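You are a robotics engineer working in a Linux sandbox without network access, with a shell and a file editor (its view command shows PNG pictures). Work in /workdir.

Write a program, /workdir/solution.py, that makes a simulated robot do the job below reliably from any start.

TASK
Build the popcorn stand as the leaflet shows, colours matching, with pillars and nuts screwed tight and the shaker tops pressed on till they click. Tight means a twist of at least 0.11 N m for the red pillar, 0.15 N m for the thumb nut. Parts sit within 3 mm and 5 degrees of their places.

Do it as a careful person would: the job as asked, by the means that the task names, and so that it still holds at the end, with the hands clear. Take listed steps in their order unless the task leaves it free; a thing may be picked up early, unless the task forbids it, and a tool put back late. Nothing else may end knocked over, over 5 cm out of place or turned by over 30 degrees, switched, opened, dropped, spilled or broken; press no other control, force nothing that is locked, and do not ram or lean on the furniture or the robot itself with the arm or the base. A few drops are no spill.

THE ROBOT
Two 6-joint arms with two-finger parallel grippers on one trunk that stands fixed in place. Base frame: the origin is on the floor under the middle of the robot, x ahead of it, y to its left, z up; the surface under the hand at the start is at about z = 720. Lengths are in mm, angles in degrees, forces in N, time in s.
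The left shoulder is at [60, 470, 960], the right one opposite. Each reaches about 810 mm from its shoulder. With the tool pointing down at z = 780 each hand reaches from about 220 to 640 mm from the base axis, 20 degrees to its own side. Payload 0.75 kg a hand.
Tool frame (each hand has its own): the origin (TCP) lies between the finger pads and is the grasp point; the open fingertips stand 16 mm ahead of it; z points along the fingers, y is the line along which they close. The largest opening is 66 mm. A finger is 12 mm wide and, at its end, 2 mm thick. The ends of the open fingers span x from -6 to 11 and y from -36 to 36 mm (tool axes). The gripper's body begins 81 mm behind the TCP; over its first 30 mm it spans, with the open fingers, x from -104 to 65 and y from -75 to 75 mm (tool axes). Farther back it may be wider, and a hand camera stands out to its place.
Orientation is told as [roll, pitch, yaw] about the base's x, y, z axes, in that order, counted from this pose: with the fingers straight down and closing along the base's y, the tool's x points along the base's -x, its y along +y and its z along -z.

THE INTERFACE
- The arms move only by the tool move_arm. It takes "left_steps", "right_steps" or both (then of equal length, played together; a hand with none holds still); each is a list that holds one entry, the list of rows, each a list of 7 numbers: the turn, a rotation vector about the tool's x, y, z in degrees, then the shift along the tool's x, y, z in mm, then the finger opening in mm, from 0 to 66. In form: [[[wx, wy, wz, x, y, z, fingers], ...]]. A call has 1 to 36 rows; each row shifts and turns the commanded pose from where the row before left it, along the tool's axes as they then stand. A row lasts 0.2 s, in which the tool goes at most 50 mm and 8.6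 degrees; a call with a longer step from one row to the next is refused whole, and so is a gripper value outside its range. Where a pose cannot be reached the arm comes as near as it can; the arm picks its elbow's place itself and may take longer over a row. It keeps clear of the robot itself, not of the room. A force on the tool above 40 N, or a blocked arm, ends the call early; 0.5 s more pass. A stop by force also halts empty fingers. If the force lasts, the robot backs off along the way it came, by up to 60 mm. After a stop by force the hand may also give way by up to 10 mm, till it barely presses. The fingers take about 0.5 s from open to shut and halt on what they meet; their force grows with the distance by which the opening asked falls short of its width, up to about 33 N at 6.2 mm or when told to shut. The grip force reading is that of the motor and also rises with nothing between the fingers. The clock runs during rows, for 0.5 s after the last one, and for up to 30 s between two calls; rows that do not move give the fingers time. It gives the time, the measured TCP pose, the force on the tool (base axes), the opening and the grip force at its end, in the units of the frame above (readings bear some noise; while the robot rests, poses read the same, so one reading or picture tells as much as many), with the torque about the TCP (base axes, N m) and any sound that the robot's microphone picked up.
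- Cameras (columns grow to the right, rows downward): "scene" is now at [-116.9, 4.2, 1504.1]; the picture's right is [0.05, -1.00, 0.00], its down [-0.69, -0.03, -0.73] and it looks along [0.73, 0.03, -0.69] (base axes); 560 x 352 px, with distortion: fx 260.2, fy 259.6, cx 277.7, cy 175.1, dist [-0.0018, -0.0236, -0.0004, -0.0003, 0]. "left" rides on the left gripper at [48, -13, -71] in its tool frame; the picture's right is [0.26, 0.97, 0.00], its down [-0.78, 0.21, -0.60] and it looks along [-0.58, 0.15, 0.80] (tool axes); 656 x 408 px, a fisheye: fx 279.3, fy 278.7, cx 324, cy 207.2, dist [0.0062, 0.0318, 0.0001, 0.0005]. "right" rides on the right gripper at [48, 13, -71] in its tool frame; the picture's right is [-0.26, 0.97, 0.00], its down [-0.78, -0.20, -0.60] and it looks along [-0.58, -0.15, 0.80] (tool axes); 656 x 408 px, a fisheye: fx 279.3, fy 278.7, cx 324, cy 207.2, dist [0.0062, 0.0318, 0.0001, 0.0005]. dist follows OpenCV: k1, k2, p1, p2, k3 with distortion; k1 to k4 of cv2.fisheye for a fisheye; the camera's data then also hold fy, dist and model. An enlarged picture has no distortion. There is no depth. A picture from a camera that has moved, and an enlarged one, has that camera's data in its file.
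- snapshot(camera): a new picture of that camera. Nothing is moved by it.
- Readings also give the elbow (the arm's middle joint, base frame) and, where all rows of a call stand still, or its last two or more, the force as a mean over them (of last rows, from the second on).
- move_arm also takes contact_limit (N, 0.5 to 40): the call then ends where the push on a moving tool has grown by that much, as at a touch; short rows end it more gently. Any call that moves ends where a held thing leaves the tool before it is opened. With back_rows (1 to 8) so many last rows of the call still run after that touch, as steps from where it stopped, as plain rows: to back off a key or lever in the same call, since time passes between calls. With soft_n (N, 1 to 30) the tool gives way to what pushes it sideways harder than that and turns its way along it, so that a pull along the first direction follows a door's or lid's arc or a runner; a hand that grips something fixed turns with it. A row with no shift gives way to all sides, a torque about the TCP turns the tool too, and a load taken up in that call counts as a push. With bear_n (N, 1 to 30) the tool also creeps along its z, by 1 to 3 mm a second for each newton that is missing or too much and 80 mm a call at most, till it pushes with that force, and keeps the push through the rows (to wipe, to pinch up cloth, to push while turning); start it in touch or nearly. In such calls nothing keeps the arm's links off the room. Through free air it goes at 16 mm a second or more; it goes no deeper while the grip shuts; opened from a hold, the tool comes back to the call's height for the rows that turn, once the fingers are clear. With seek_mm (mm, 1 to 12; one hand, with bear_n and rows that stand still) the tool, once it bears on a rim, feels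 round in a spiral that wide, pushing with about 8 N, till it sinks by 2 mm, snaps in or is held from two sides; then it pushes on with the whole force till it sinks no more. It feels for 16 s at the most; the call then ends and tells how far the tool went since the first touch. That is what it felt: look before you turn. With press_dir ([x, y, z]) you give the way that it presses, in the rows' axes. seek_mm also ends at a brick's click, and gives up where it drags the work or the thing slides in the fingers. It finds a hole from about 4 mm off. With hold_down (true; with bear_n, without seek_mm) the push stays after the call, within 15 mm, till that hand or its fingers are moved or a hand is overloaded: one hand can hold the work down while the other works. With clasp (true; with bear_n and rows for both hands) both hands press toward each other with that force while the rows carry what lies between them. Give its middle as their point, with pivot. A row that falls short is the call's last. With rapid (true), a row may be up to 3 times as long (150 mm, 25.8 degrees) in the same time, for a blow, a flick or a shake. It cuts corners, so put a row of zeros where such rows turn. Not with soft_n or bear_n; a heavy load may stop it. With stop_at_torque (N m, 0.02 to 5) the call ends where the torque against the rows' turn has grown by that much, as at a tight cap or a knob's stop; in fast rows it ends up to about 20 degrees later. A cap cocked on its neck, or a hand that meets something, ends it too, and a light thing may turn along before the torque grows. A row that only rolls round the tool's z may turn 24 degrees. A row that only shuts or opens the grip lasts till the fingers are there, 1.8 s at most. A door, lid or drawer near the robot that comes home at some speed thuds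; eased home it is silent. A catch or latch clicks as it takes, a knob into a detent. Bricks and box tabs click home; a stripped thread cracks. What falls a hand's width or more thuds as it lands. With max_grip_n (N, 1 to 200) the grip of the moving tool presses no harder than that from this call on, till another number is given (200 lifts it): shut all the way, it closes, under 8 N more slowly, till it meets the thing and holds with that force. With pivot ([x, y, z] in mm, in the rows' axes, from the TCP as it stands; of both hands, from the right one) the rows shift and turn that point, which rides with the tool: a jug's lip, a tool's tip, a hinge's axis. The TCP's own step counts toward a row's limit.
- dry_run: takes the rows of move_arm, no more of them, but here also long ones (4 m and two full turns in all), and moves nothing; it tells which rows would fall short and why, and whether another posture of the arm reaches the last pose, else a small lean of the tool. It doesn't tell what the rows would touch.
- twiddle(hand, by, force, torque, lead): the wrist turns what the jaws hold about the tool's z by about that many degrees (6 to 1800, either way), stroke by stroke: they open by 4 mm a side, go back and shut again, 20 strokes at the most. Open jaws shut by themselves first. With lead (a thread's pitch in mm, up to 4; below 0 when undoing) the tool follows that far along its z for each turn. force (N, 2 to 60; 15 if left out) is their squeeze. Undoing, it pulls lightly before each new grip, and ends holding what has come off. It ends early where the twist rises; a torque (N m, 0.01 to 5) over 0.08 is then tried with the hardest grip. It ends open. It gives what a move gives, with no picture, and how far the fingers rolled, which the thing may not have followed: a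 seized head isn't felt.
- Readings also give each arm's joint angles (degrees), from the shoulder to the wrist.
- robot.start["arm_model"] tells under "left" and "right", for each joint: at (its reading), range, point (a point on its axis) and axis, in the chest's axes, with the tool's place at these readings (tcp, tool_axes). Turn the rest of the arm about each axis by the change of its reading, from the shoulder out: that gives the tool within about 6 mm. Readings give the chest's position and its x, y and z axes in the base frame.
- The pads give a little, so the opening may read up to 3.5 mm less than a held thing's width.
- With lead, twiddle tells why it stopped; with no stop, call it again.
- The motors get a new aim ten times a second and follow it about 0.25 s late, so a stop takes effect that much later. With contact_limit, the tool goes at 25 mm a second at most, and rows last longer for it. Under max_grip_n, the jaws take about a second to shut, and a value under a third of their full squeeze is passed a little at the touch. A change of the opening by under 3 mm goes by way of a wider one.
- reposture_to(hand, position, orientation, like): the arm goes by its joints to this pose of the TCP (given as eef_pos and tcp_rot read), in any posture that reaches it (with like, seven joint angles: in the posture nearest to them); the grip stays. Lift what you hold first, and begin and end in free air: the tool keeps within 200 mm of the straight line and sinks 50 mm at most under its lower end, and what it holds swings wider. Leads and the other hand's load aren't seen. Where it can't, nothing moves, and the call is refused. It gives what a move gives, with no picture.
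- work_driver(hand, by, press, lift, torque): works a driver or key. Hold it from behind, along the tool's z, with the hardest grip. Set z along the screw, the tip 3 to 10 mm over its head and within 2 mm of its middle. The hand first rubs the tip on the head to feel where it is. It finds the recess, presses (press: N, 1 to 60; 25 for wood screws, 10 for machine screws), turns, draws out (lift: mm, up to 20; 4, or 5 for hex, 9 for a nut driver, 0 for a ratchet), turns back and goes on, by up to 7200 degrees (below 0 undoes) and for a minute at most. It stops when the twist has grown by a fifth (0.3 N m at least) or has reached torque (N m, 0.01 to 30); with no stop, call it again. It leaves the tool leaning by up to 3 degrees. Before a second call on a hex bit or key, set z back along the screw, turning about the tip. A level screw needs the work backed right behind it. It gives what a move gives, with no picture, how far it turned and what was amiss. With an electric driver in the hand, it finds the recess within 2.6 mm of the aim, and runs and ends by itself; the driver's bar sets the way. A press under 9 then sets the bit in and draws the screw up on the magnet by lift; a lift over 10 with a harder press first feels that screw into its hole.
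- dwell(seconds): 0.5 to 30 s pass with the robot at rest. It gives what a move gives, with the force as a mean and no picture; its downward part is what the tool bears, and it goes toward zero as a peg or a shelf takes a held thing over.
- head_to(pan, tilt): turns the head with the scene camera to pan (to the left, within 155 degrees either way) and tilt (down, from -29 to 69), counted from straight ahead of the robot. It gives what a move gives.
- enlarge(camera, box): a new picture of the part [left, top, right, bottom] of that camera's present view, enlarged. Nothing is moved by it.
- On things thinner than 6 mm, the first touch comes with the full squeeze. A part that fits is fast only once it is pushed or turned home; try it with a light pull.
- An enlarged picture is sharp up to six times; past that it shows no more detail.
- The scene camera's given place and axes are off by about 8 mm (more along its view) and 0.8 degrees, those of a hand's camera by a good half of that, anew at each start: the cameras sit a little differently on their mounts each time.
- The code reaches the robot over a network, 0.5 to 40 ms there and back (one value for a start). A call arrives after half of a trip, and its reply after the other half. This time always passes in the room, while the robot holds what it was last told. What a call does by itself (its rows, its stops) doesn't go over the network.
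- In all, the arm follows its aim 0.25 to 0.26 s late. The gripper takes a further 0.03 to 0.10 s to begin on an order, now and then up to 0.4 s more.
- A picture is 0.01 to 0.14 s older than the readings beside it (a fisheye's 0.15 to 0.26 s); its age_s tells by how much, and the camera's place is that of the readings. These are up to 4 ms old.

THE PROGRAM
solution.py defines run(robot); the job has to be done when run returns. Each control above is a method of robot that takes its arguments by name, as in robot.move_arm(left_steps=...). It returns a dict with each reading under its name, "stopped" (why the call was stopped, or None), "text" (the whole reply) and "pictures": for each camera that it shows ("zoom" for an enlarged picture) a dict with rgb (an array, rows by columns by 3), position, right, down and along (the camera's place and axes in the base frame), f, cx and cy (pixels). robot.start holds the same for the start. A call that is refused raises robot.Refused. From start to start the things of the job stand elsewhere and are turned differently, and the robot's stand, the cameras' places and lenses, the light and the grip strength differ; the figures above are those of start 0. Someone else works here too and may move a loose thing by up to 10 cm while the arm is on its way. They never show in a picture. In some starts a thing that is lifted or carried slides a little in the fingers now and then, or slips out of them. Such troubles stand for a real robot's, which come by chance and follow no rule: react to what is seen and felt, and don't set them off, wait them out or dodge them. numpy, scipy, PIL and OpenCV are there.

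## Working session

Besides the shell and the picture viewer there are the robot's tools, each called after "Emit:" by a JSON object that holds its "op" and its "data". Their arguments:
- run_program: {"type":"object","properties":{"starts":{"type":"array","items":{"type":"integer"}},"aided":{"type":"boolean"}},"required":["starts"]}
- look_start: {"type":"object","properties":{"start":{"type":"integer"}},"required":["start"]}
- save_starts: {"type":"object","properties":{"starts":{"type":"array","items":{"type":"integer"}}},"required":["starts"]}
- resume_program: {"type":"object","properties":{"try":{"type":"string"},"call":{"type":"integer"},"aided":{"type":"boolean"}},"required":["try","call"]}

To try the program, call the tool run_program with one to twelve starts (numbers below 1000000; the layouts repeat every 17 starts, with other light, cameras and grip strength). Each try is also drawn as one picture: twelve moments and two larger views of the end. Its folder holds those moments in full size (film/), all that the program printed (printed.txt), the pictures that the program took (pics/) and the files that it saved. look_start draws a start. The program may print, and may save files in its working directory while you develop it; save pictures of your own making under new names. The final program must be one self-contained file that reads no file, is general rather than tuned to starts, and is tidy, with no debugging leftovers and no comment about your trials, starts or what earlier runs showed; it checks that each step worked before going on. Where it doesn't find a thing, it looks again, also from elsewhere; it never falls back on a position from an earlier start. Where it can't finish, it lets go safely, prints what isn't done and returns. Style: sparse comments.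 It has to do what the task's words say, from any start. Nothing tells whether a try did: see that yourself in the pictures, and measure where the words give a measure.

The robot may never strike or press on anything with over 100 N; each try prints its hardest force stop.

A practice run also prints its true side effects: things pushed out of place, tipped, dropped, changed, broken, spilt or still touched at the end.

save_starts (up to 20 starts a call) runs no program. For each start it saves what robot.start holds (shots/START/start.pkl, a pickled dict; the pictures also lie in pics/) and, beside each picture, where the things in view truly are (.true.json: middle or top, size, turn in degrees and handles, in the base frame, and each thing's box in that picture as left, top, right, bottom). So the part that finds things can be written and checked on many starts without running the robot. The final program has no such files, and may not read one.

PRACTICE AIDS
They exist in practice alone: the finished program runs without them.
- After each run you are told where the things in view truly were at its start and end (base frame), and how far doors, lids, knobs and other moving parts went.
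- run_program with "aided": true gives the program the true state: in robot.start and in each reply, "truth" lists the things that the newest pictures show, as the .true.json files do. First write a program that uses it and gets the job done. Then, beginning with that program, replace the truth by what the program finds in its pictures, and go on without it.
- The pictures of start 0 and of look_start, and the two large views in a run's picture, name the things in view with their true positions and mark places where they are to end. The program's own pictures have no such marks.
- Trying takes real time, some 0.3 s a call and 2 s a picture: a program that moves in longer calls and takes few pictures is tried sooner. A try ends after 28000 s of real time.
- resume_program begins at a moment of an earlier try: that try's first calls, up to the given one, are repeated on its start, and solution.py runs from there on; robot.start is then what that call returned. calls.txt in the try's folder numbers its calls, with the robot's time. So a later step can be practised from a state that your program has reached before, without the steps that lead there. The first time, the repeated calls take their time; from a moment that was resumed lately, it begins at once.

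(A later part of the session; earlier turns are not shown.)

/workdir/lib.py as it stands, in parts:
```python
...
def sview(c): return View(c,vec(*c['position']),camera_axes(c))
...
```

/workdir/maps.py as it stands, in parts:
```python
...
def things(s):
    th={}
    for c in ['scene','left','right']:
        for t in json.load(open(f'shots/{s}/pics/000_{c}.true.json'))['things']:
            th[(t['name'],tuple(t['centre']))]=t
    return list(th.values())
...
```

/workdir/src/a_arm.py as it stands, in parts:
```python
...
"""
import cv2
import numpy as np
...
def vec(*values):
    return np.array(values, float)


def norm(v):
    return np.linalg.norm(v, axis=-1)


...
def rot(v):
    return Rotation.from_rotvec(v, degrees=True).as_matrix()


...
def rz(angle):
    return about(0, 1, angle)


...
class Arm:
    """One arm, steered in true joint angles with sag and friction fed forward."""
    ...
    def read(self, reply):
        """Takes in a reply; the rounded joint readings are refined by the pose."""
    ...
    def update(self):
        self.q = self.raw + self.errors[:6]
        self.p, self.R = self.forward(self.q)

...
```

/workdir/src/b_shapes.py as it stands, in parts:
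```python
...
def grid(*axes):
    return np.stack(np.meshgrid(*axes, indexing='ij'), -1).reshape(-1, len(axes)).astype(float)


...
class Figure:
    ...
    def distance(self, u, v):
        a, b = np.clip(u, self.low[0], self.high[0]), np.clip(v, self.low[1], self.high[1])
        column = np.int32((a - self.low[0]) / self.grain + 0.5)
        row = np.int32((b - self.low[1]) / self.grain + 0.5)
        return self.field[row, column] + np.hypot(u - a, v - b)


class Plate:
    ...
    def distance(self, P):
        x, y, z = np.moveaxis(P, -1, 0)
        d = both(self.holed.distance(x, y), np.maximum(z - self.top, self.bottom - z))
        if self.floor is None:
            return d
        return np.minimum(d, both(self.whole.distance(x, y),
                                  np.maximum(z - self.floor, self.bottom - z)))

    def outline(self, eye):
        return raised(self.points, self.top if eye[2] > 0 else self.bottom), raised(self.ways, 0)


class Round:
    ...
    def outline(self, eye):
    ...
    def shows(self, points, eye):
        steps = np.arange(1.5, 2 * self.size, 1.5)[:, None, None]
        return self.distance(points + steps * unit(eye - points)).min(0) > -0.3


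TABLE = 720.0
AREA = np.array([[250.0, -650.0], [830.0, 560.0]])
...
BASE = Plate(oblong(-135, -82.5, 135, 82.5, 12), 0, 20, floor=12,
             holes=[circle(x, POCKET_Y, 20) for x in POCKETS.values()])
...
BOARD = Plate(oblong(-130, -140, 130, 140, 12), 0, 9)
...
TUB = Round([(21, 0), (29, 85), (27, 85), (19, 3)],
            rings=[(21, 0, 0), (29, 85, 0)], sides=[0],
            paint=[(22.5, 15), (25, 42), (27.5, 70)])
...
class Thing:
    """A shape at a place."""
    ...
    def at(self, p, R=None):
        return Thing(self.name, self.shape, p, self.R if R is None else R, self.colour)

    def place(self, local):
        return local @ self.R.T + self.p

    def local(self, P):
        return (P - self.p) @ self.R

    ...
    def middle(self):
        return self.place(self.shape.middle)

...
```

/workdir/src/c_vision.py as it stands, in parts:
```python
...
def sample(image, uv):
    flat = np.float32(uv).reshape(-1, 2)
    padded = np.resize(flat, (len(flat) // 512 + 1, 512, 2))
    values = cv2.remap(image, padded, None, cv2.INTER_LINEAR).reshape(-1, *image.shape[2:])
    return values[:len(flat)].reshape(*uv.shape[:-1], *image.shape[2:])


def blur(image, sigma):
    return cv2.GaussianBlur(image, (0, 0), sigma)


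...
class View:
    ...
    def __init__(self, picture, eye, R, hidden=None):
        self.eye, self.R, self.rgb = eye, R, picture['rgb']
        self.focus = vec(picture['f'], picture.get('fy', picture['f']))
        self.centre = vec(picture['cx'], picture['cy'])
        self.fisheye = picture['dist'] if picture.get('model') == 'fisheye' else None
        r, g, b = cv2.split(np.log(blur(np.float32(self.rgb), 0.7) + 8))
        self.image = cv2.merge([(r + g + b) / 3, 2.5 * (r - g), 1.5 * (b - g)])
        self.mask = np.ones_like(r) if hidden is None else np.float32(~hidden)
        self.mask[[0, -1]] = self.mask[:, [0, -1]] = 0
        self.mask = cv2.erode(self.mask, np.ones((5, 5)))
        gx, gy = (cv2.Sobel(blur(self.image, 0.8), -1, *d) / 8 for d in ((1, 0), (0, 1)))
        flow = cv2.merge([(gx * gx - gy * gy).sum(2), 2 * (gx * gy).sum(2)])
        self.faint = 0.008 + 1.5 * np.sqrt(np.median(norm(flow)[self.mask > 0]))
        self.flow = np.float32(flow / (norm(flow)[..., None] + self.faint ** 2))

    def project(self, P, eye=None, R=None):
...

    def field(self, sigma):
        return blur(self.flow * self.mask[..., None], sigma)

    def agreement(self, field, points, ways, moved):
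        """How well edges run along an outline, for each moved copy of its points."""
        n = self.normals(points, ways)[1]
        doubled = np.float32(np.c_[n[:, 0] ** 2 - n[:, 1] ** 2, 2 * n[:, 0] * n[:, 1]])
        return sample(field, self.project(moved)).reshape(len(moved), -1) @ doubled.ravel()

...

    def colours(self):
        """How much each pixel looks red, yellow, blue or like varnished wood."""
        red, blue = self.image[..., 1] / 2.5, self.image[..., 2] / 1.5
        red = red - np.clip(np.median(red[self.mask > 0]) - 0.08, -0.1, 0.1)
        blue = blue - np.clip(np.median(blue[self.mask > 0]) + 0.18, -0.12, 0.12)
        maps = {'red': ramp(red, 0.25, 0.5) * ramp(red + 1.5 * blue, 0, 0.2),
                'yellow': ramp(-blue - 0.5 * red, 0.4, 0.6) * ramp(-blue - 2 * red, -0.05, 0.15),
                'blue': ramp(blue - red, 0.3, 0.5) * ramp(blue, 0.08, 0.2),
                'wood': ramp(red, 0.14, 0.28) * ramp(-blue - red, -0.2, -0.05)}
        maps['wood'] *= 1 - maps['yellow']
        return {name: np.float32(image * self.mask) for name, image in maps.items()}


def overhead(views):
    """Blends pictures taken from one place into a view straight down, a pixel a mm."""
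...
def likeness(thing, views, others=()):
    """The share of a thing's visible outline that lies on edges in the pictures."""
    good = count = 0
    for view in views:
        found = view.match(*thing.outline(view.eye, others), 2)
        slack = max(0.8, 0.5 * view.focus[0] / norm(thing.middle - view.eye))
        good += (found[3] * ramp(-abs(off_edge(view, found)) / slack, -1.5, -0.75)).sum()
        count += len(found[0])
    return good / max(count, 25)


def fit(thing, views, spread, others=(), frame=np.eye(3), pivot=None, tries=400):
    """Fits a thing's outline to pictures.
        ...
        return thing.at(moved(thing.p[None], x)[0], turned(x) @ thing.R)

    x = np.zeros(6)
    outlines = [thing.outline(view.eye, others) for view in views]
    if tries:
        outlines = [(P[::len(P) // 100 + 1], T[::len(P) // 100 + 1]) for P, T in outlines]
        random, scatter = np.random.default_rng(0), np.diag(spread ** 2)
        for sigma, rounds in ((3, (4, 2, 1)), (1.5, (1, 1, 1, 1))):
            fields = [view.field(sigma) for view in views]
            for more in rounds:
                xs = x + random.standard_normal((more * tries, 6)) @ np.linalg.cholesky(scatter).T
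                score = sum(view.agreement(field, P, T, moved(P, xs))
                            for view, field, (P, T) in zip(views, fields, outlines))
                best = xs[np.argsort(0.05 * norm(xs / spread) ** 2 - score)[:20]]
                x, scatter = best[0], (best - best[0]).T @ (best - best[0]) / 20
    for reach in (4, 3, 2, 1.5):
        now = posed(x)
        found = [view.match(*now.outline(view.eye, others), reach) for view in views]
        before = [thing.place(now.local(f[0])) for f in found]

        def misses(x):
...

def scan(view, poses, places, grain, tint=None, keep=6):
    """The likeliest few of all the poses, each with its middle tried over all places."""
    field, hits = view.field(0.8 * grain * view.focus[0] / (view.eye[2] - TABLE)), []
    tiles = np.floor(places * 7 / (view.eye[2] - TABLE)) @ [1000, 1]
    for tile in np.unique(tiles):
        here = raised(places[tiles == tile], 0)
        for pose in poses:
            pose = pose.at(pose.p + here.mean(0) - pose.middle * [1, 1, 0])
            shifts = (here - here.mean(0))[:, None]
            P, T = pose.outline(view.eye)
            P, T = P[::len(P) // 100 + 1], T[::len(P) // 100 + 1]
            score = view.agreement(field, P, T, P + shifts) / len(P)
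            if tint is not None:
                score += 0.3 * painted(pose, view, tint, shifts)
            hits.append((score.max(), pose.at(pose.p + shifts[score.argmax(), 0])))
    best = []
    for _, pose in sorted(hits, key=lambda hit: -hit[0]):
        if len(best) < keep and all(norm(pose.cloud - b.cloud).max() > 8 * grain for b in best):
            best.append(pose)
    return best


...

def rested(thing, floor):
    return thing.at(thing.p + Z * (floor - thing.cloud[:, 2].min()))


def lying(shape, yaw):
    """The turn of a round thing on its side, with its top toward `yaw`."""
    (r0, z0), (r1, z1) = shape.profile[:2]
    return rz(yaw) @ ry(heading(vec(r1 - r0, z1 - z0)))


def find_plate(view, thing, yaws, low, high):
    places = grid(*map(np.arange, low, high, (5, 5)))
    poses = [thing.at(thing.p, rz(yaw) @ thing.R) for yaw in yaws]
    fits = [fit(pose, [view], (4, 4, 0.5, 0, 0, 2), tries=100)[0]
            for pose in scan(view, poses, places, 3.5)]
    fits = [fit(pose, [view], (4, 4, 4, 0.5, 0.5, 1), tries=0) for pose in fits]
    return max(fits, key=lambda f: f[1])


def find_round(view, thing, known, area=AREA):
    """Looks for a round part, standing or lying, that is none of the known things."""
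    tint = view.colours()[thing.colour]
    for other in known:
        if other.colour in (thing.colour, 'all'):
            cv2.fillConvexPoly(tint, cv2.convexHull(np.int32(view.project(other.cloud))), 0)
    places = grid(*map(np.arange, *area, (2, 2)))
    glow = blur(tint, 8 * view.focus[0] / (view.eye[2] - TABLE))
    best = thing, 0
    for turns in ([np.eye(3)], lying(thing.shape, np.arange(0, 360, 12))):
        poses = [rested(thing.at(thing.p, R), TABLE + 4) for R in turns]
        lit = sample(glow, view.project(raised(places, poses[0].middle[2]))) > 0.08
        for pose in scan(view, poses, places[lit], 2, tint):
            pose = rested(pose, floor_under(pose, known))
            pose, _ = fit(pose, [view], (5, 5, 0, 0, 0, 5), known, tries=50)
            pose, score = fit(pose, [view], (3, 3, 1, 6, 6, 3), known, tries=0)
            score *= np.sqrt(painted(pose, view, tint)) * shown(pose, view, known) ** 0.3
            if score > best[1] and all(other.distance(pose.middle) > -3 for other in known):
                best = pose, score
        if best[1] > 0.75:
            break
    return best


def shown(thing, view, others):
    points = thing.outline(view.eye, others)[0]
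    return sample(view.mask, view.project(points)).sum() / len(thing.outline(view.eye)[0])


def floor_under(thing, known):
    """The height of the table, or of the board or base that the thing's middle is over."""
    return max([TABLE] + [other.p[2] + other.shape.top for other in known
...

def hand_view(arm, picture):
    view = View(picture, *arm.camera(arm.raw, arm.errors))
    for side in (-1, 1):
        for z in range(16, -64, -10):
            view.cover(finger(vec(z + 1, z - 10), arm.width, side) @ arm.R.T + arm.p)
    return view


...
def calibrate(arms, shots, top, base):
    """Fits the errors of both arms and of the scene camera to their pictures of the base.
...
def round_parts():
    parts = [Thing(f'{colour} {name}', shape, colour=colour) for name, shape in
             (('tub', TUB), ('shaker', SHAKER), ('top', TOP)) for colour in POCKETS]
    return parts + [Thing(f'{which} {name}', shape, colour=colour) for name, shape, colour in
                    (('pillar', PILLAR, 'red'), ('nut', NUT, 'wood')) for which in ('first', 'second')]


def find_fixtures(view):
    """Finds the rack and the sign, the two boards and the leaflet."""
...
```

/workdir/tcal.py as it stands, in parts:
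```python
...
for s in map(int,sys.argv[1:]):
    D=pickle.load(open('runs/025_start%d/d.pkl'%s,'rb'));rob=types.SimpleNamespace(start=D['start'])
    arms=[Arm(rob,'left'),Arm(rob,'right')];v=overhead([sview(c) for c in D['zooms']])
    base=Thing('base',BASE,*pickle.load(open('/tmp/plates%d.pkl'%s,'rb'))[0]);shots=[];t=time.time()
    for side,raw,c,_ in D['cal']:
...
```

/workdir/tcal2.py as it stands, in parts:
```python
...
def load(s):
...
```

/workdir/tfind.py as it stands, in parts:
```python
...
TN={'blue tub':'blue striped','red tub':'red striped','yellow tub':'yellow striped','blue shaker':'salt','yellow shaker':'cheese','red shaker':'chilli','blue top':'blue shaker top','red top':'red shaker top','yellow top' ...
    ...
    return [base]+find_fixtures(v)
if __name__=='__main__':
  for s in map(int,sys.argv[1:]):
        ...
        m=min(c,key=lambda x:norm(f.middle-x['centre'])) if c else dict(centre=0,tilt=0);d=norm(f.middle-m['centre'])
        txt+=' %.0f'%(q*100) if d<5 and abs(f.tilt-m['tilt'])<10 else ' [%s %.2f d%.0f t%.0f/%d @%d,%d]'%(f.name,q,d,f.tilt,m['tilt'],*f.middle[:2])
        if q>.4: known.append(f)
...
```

View /workdir/v/a.png

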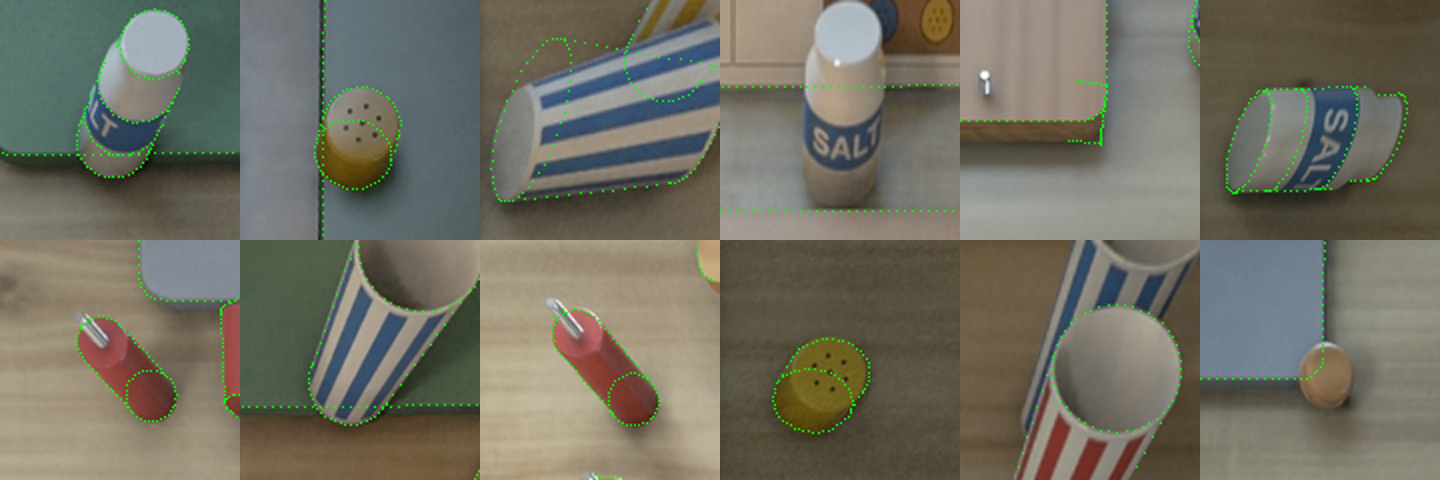

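```bash
cd /workdir && python - <<'E'
s=open('src/c_vision.py').read()
def rep(a,b):
    global s
    assert a in s,a
    s=s.replace(a,b)
rep('''    def field(self, sigma):
        return blur(self.flow * self.mask[..., None], sigma)
''','''    @cached_property
    def fields(self):
        return {sigma: blur(self.flow * self.mask[..., None], sigma) for sigma in (1.5, 3)}

    def scale(self, P):
        """Roughly the pixels per mm at P."""
        return self.focus[0] / (norm(P - self.eye) if self.fisheye is not None
                                else (P - self.eye) @ self.R[:, 2])
''')
rep("def agreement(self, field,","def agreement(self, sigma,")
rep("sample(field, self.project(moved))","sample(self.fields[sigma], self.project(moved))")
rep("    def colours(self):","    @cached_property\n    def colours(self):")
rep("0.5 * view.focus[0] / norm(thing.middle - view.eye)","0.5 * view.scale(thing.middle)")
rep("            fields = [view.field(sigma) for view in views]\n","")
rep('''view.agreement(field, P, T, moved(P, xs))
                            for view, field, (P, T) in zip(views, fields, outlines))''','''view.agreement(sigma, P, T, moved(P, xs))
                            for view, (P, T) in zip(views, outlines))''')
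rep('''        self.mask[[0, -1]]''','''        if self.fisheye is not None:
            self.mask *= norm(np.indices(r.shape).T.swapaxes(0, 1) - self.centre[::-1]) < 1.13 * self.focus[0]
        self.mask[[0, -1]]''')
a=s.index("def scan("); b=s.index("def rested(")
s=s[:a]+'''def clearest(views, thing, count, others=()):
    """The pictures that show a thing largest and most nearly whole."""
    def worth(view):
        return sample(view.mask, view.project(thing.cloud)).mean() ** 2 * view.scale(thing.middle)
    views = [view for view in sorted(views, key=worth)[::-1][:count + 2] if worth(view) > 0.2]
    if others:
        views.sort(key=lambda view: -worth(view) * shown(thing, view, others))
    return views[:count]


def shown(thing, view, others):
    points = thing.outline(view.eye, others)[0]
    return sample(view.mask, view.project(points)).sum() / len(thing.outline(view.eye)[0])


def scan(views, poses, places, sigma, keep, tints=None):
    """The likeliest few of all the poses, each with its middle tried over all places."""
    hits, tiles = [], np.floor(places[:, :2] / (35 * sigma)) @ [1000, 1]
    for tile in np.unique(tiles):
        here = places[tiles == tile]
        shifts = (here - here.mean(0))[:, None]
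        moved = [pose.at(pose.p + here.mean(0) - pose.middle * [1, 1, 0]) for pose in poses]
        used = clearest(views, moved[0], 3)
        for pose in moved:
            score = np.zeros(len(here))
            for view in used:
                P, T = pose.outline(view.eye)
                P, T = P[::len(P) // 100 + 1], T[::len(P) // 100 + 1]
                score += view.agreement(sigma, P, T, P + shifts) / len(P) / len(used)
                if tints:
                    score += 0.3 * painted(pose, view, tints[view], shifts) / len(used)
            hits.append((score.max(), pose.at(pose.p + shifts[score.argmax(), 0])))
    best = []
    for _, pose in sorted(hits, key=lambda hit: -hit[0]):
        if len(best) < keep and all(norm(pose.cloud - b.cloud).max() > 10 * sigma for b in best):
            best.append(pose)
    return best


def painted(thing, view, tint, shifts=0):
    """How much of a round thing's coloured surface shows that colour."""
    shape = thing.shape
    spots = thing.place(shape.paint[shape.shows(shape.paint, thing.local(view.eye))])
    share = sample(tint, view.project(spots + shifts)).sum(-1) / max(len(spots), 1)
    return np.minimum(share / (0.3 if shape is TUB else 0.5), 1)


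'''+s[b:]
a=s.index("def find_plate("); b=s.index("def hand_view(")
s=s[:a]+'''def find_plate(view, thing, yaws, low, high):
    places = grid(*map(np.arange, low, high, (5, 5)), [0])
    poses = [thing.at(thing.p, rz(yaw) @ thing.R) for yaw in yaws]
    fits = [fit(pose, [view], (4, 4, 0.5, 0, 0, 2), tries=100)[0]
            for pose in scan([view], poses, places, 3, 6)]
    fits = [fit(pose, [view], (4, 4, 4, 0.5, 0.5, 1), tries=0) for pose in fits]
    return max(fits, key=lambda f: f[1])


def find_round(views, thing, known, area=AREA):
    """Looks for a round part, standing or lying, that is none of the known things."""
    places = grid(*map(np.arange, *area, (2.5, 2.5)), [0])
    places[:, 2] = floor_under(places, known)
    middles = places + Z * min(thing.shape.top / 2, 25)
    tints, lit, watched = {}, 0, 0.3
    for view in views:
        tints[view] = view.colours[thing.colour].copy()
        for other in known:
            if other.colour == thing.colour and view.scale(other.middle) > 0:
                cv2.fillConvexPoly(tints[view], cv2.convexHull(np.int32(view.project(other.cloud))), 0)
        uv = view.project(middles)
        weight = sample(view.mask, uv) * np.minimum(view.scale(middles), 1) ** 4
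        lit += weight * (sample(blur(tints[view], 8), uv) > 0.05)
        watched += weight
    places = places[lit / watched > 0.3]
    for other in known:
        places = places[other.distance(places + 12 * Z) > 6]
    best = thing, 0
    for turns, odds in (([np.eye(3)], 1), (lying(thing.shape, np.arange(0, 360, 15)), 0.92)):
        poses = [rested(thing.at(thing.p, R), 0) for R in turns]
        for pose in scan(views, poses, places, 1.5, 4, tints):
            used = clearest(views, pose, 4, known)
            lean = 14 if thing.shape.top < 30 else 3
            for tries in (100, 40):
                pose, _ = fit(pose, used, (4, 4, 4, lean, lean, 6), known, tries=tries)
            weights = vec(*[shown(pose, view, known) for view in used])
            edges = [fit(pose, [view], (1, 1, 0, 0, 0, 0), known, tries=0)[1] for view in used]
            colour = [painted(pose, view, tints[view]) for view in used]
            weights = weights / max(weights.sum(), 1.2)
            score = odds * (weights @ edges) * min(1.3 * weights @ colour, 1)
            if score > best[1] and all(other.distance(pose.middle) > 3 for other in known):
                best = pose, score
        if best[1] > 0.62:
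            break
    return best


def floor_under(P, known):
    """The height of the table, or of the board or base, under these points."""
    floor = np.full(P.shape[:-1], TABLE)
    for other in known:
        if other.shape in (BOARD, BASE):
            x, y, _ = np.moveaxis(other.local(P * [1, 1, 0] + TABLE * Z), -1, 0)
            floor = np.where(other.shape.whole.distance(x, y) < 0, TABLE + other.shape.top, floor)
    return floor


'''+s[b:]
open('src/c_vision.py','w').write(s)
E
cat > tfind2.py <<'E'
from tfind import *
import lib; lib.log=lambda *a:0
def report(f,q,T):
    c=[x for x in T if TN[' '.join([f.colour,f.name.split()[-1]])] in x['name']]
    m=min(c,key=lambda x:norm(f.middle-x['centre'])) if c else dict(centre=0,tilt=0);d=norm(f.middle-m['centre'])
    return ' %.0f'%(q*100) if d<12 and abs(f.tilt-m['tilt'])<8 else ' [%s %.2f d%.0f t%.0f/%d @%d,%d]'%(f.name,q,d,f.tilt,m['tilt'],*f.middle[:2])
if __name__=='__main__':
  for s in map(int,sys.argv[1:]):
    D=pickle.load(open('runs/025_start%d/d.pkl'%s,'rb'));rob=types.SimpleNamespace(start=D['start'])
    arms=[Arm(rob,'left'),Arm(rob,'right')];z=[sview(c) for c in D['zooms']];v=overhead(z)
    base=Thing('base',BASE,*pickle.load(open('/tmp/plates%d.pkl'%s,'rb'))[0]);shots=[]
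    def sh():
        out=[]
        for side,raw,c,_ in D['cal']:
            A=arms[side=='right'];A.raw=raw;A.update();out.append((A,raw,hand_view(A,c)))
        return out
    base,e,sc=calibrate(arms,sh(),v,base)
    for w in z: w.eye=w.eye+e[:3];w.R=rot(e[3:])@w.R
    v=overhead(z);known=[base]+find_fixtures(v);views=[v]+[x[2] for x in sh()];t=time.time();txt=''
    for thing in round_parts():
        f,q=find_round(views,thing,known);txt+=report(f,q,true_things(s%17))
        if q>.35: known.append(f)
    print(s,round(time.time()-t),txt,flush=True)
E
export OMP_NUM_THREADS=1 OPENBLAS_NUM_THREADS=1; python tfind2.py 46 47 48 > /tmp/o1 2>&1 & python tfind2.py 49 50 > /tmp/o2 2>&1; wait; cat /tmp/o1 /tmp/o2 | tail -20
```

```text
  File "/workdir/src/c_vision.py", line 60, in View
    @cached_property
     ^^^^^^^^^^^^^^^
NameError: name 'cached_property' is not defined
Traceback (most recent call last):
  File "/workdir/tfind2.py", line 1, in <module>
    from tfind import *
  File "/workdir/tfind.py", line 1, in <module>
    from lib import *
  File "/workdir/lib.py", line 2, in <module>
    for f in sorted(glob.glob('/workdir/src/[a-z]_*.py')): exec(compile(open(f).read(),f,'exec'))
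                                                           ~~~~^^^^^^^^^^^^^^^^^^^^^^^^^^^^^^^^^^
  File "/workdir/src/c_vision.py", line 20, in <module>
    class View:
  File "/workdir/src/c_vision.py", line 60, in View
    @cached_property
     ^^^^^^^^^^^^^^^
NameError: name 'cached_property' is not defined
```

```bash
cd /workdir && sed -i 's/^import cv2$/from functools import cached_property\n\nimport cv2/; /least_squares/d' src/a_arm.py; export OMP_NUM_THREADS=1 OPENBLAS_NUM_THREADS=1; python tfind2.py 46 47 48 > /tmp/o1 2>&1 & python tfind2.py 49 50 > /tmp/o2 2>&1; wait; cat /tmp/o1 /tmp/o2 | tail -8
```

```text
46 91  24 75 [red tub 0.24 d267 t6/84 @475,-238] 63 56 62 85 70 59 42 37 89 82
47 102  54 43 75 [blue shaker 0.31 d226 t60/0 @535,-286] 43 52 [blue top 0.70 d4 t51/0 @542,-305] [yellow top 0.46 d7 t28/0 @454,-495] [red top 0.38 d5 t42/0 @560,-514] 67 48 84 84
48 127  47 50 42 39 41 53 [blue top 0.54 d5 t53/0 @555,-413] [yellow top 0.52 d10 t23/0 @466,-495] [red top 0.41 d789 t89/0 @454,475] 47 [second pillar 0.26 d615 t77/0 @483,-302] 89 85
49 79  [blue tub 0.27 d298 t81/0 @426,-581] 66 70 [blue shaker 0.68 d12 t3/0 @744,-400] 65 [red shaker 0.61 d12 t3/0 @625,-280] [blue top 0.43 d15 t43/0 @406,-599] [yellow top 0.65 d12 t49/0 @532,-427] 76 56 50 94 91
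50 130  [blue tub 0.38 d191 t78/0 @578,-361] 81 65 54 48 54 [blue top 0.05 d187 t120/0 @791,-372] 68 [red top 0.63 d876 t28/0 @360,415] 41 28 92 57
```

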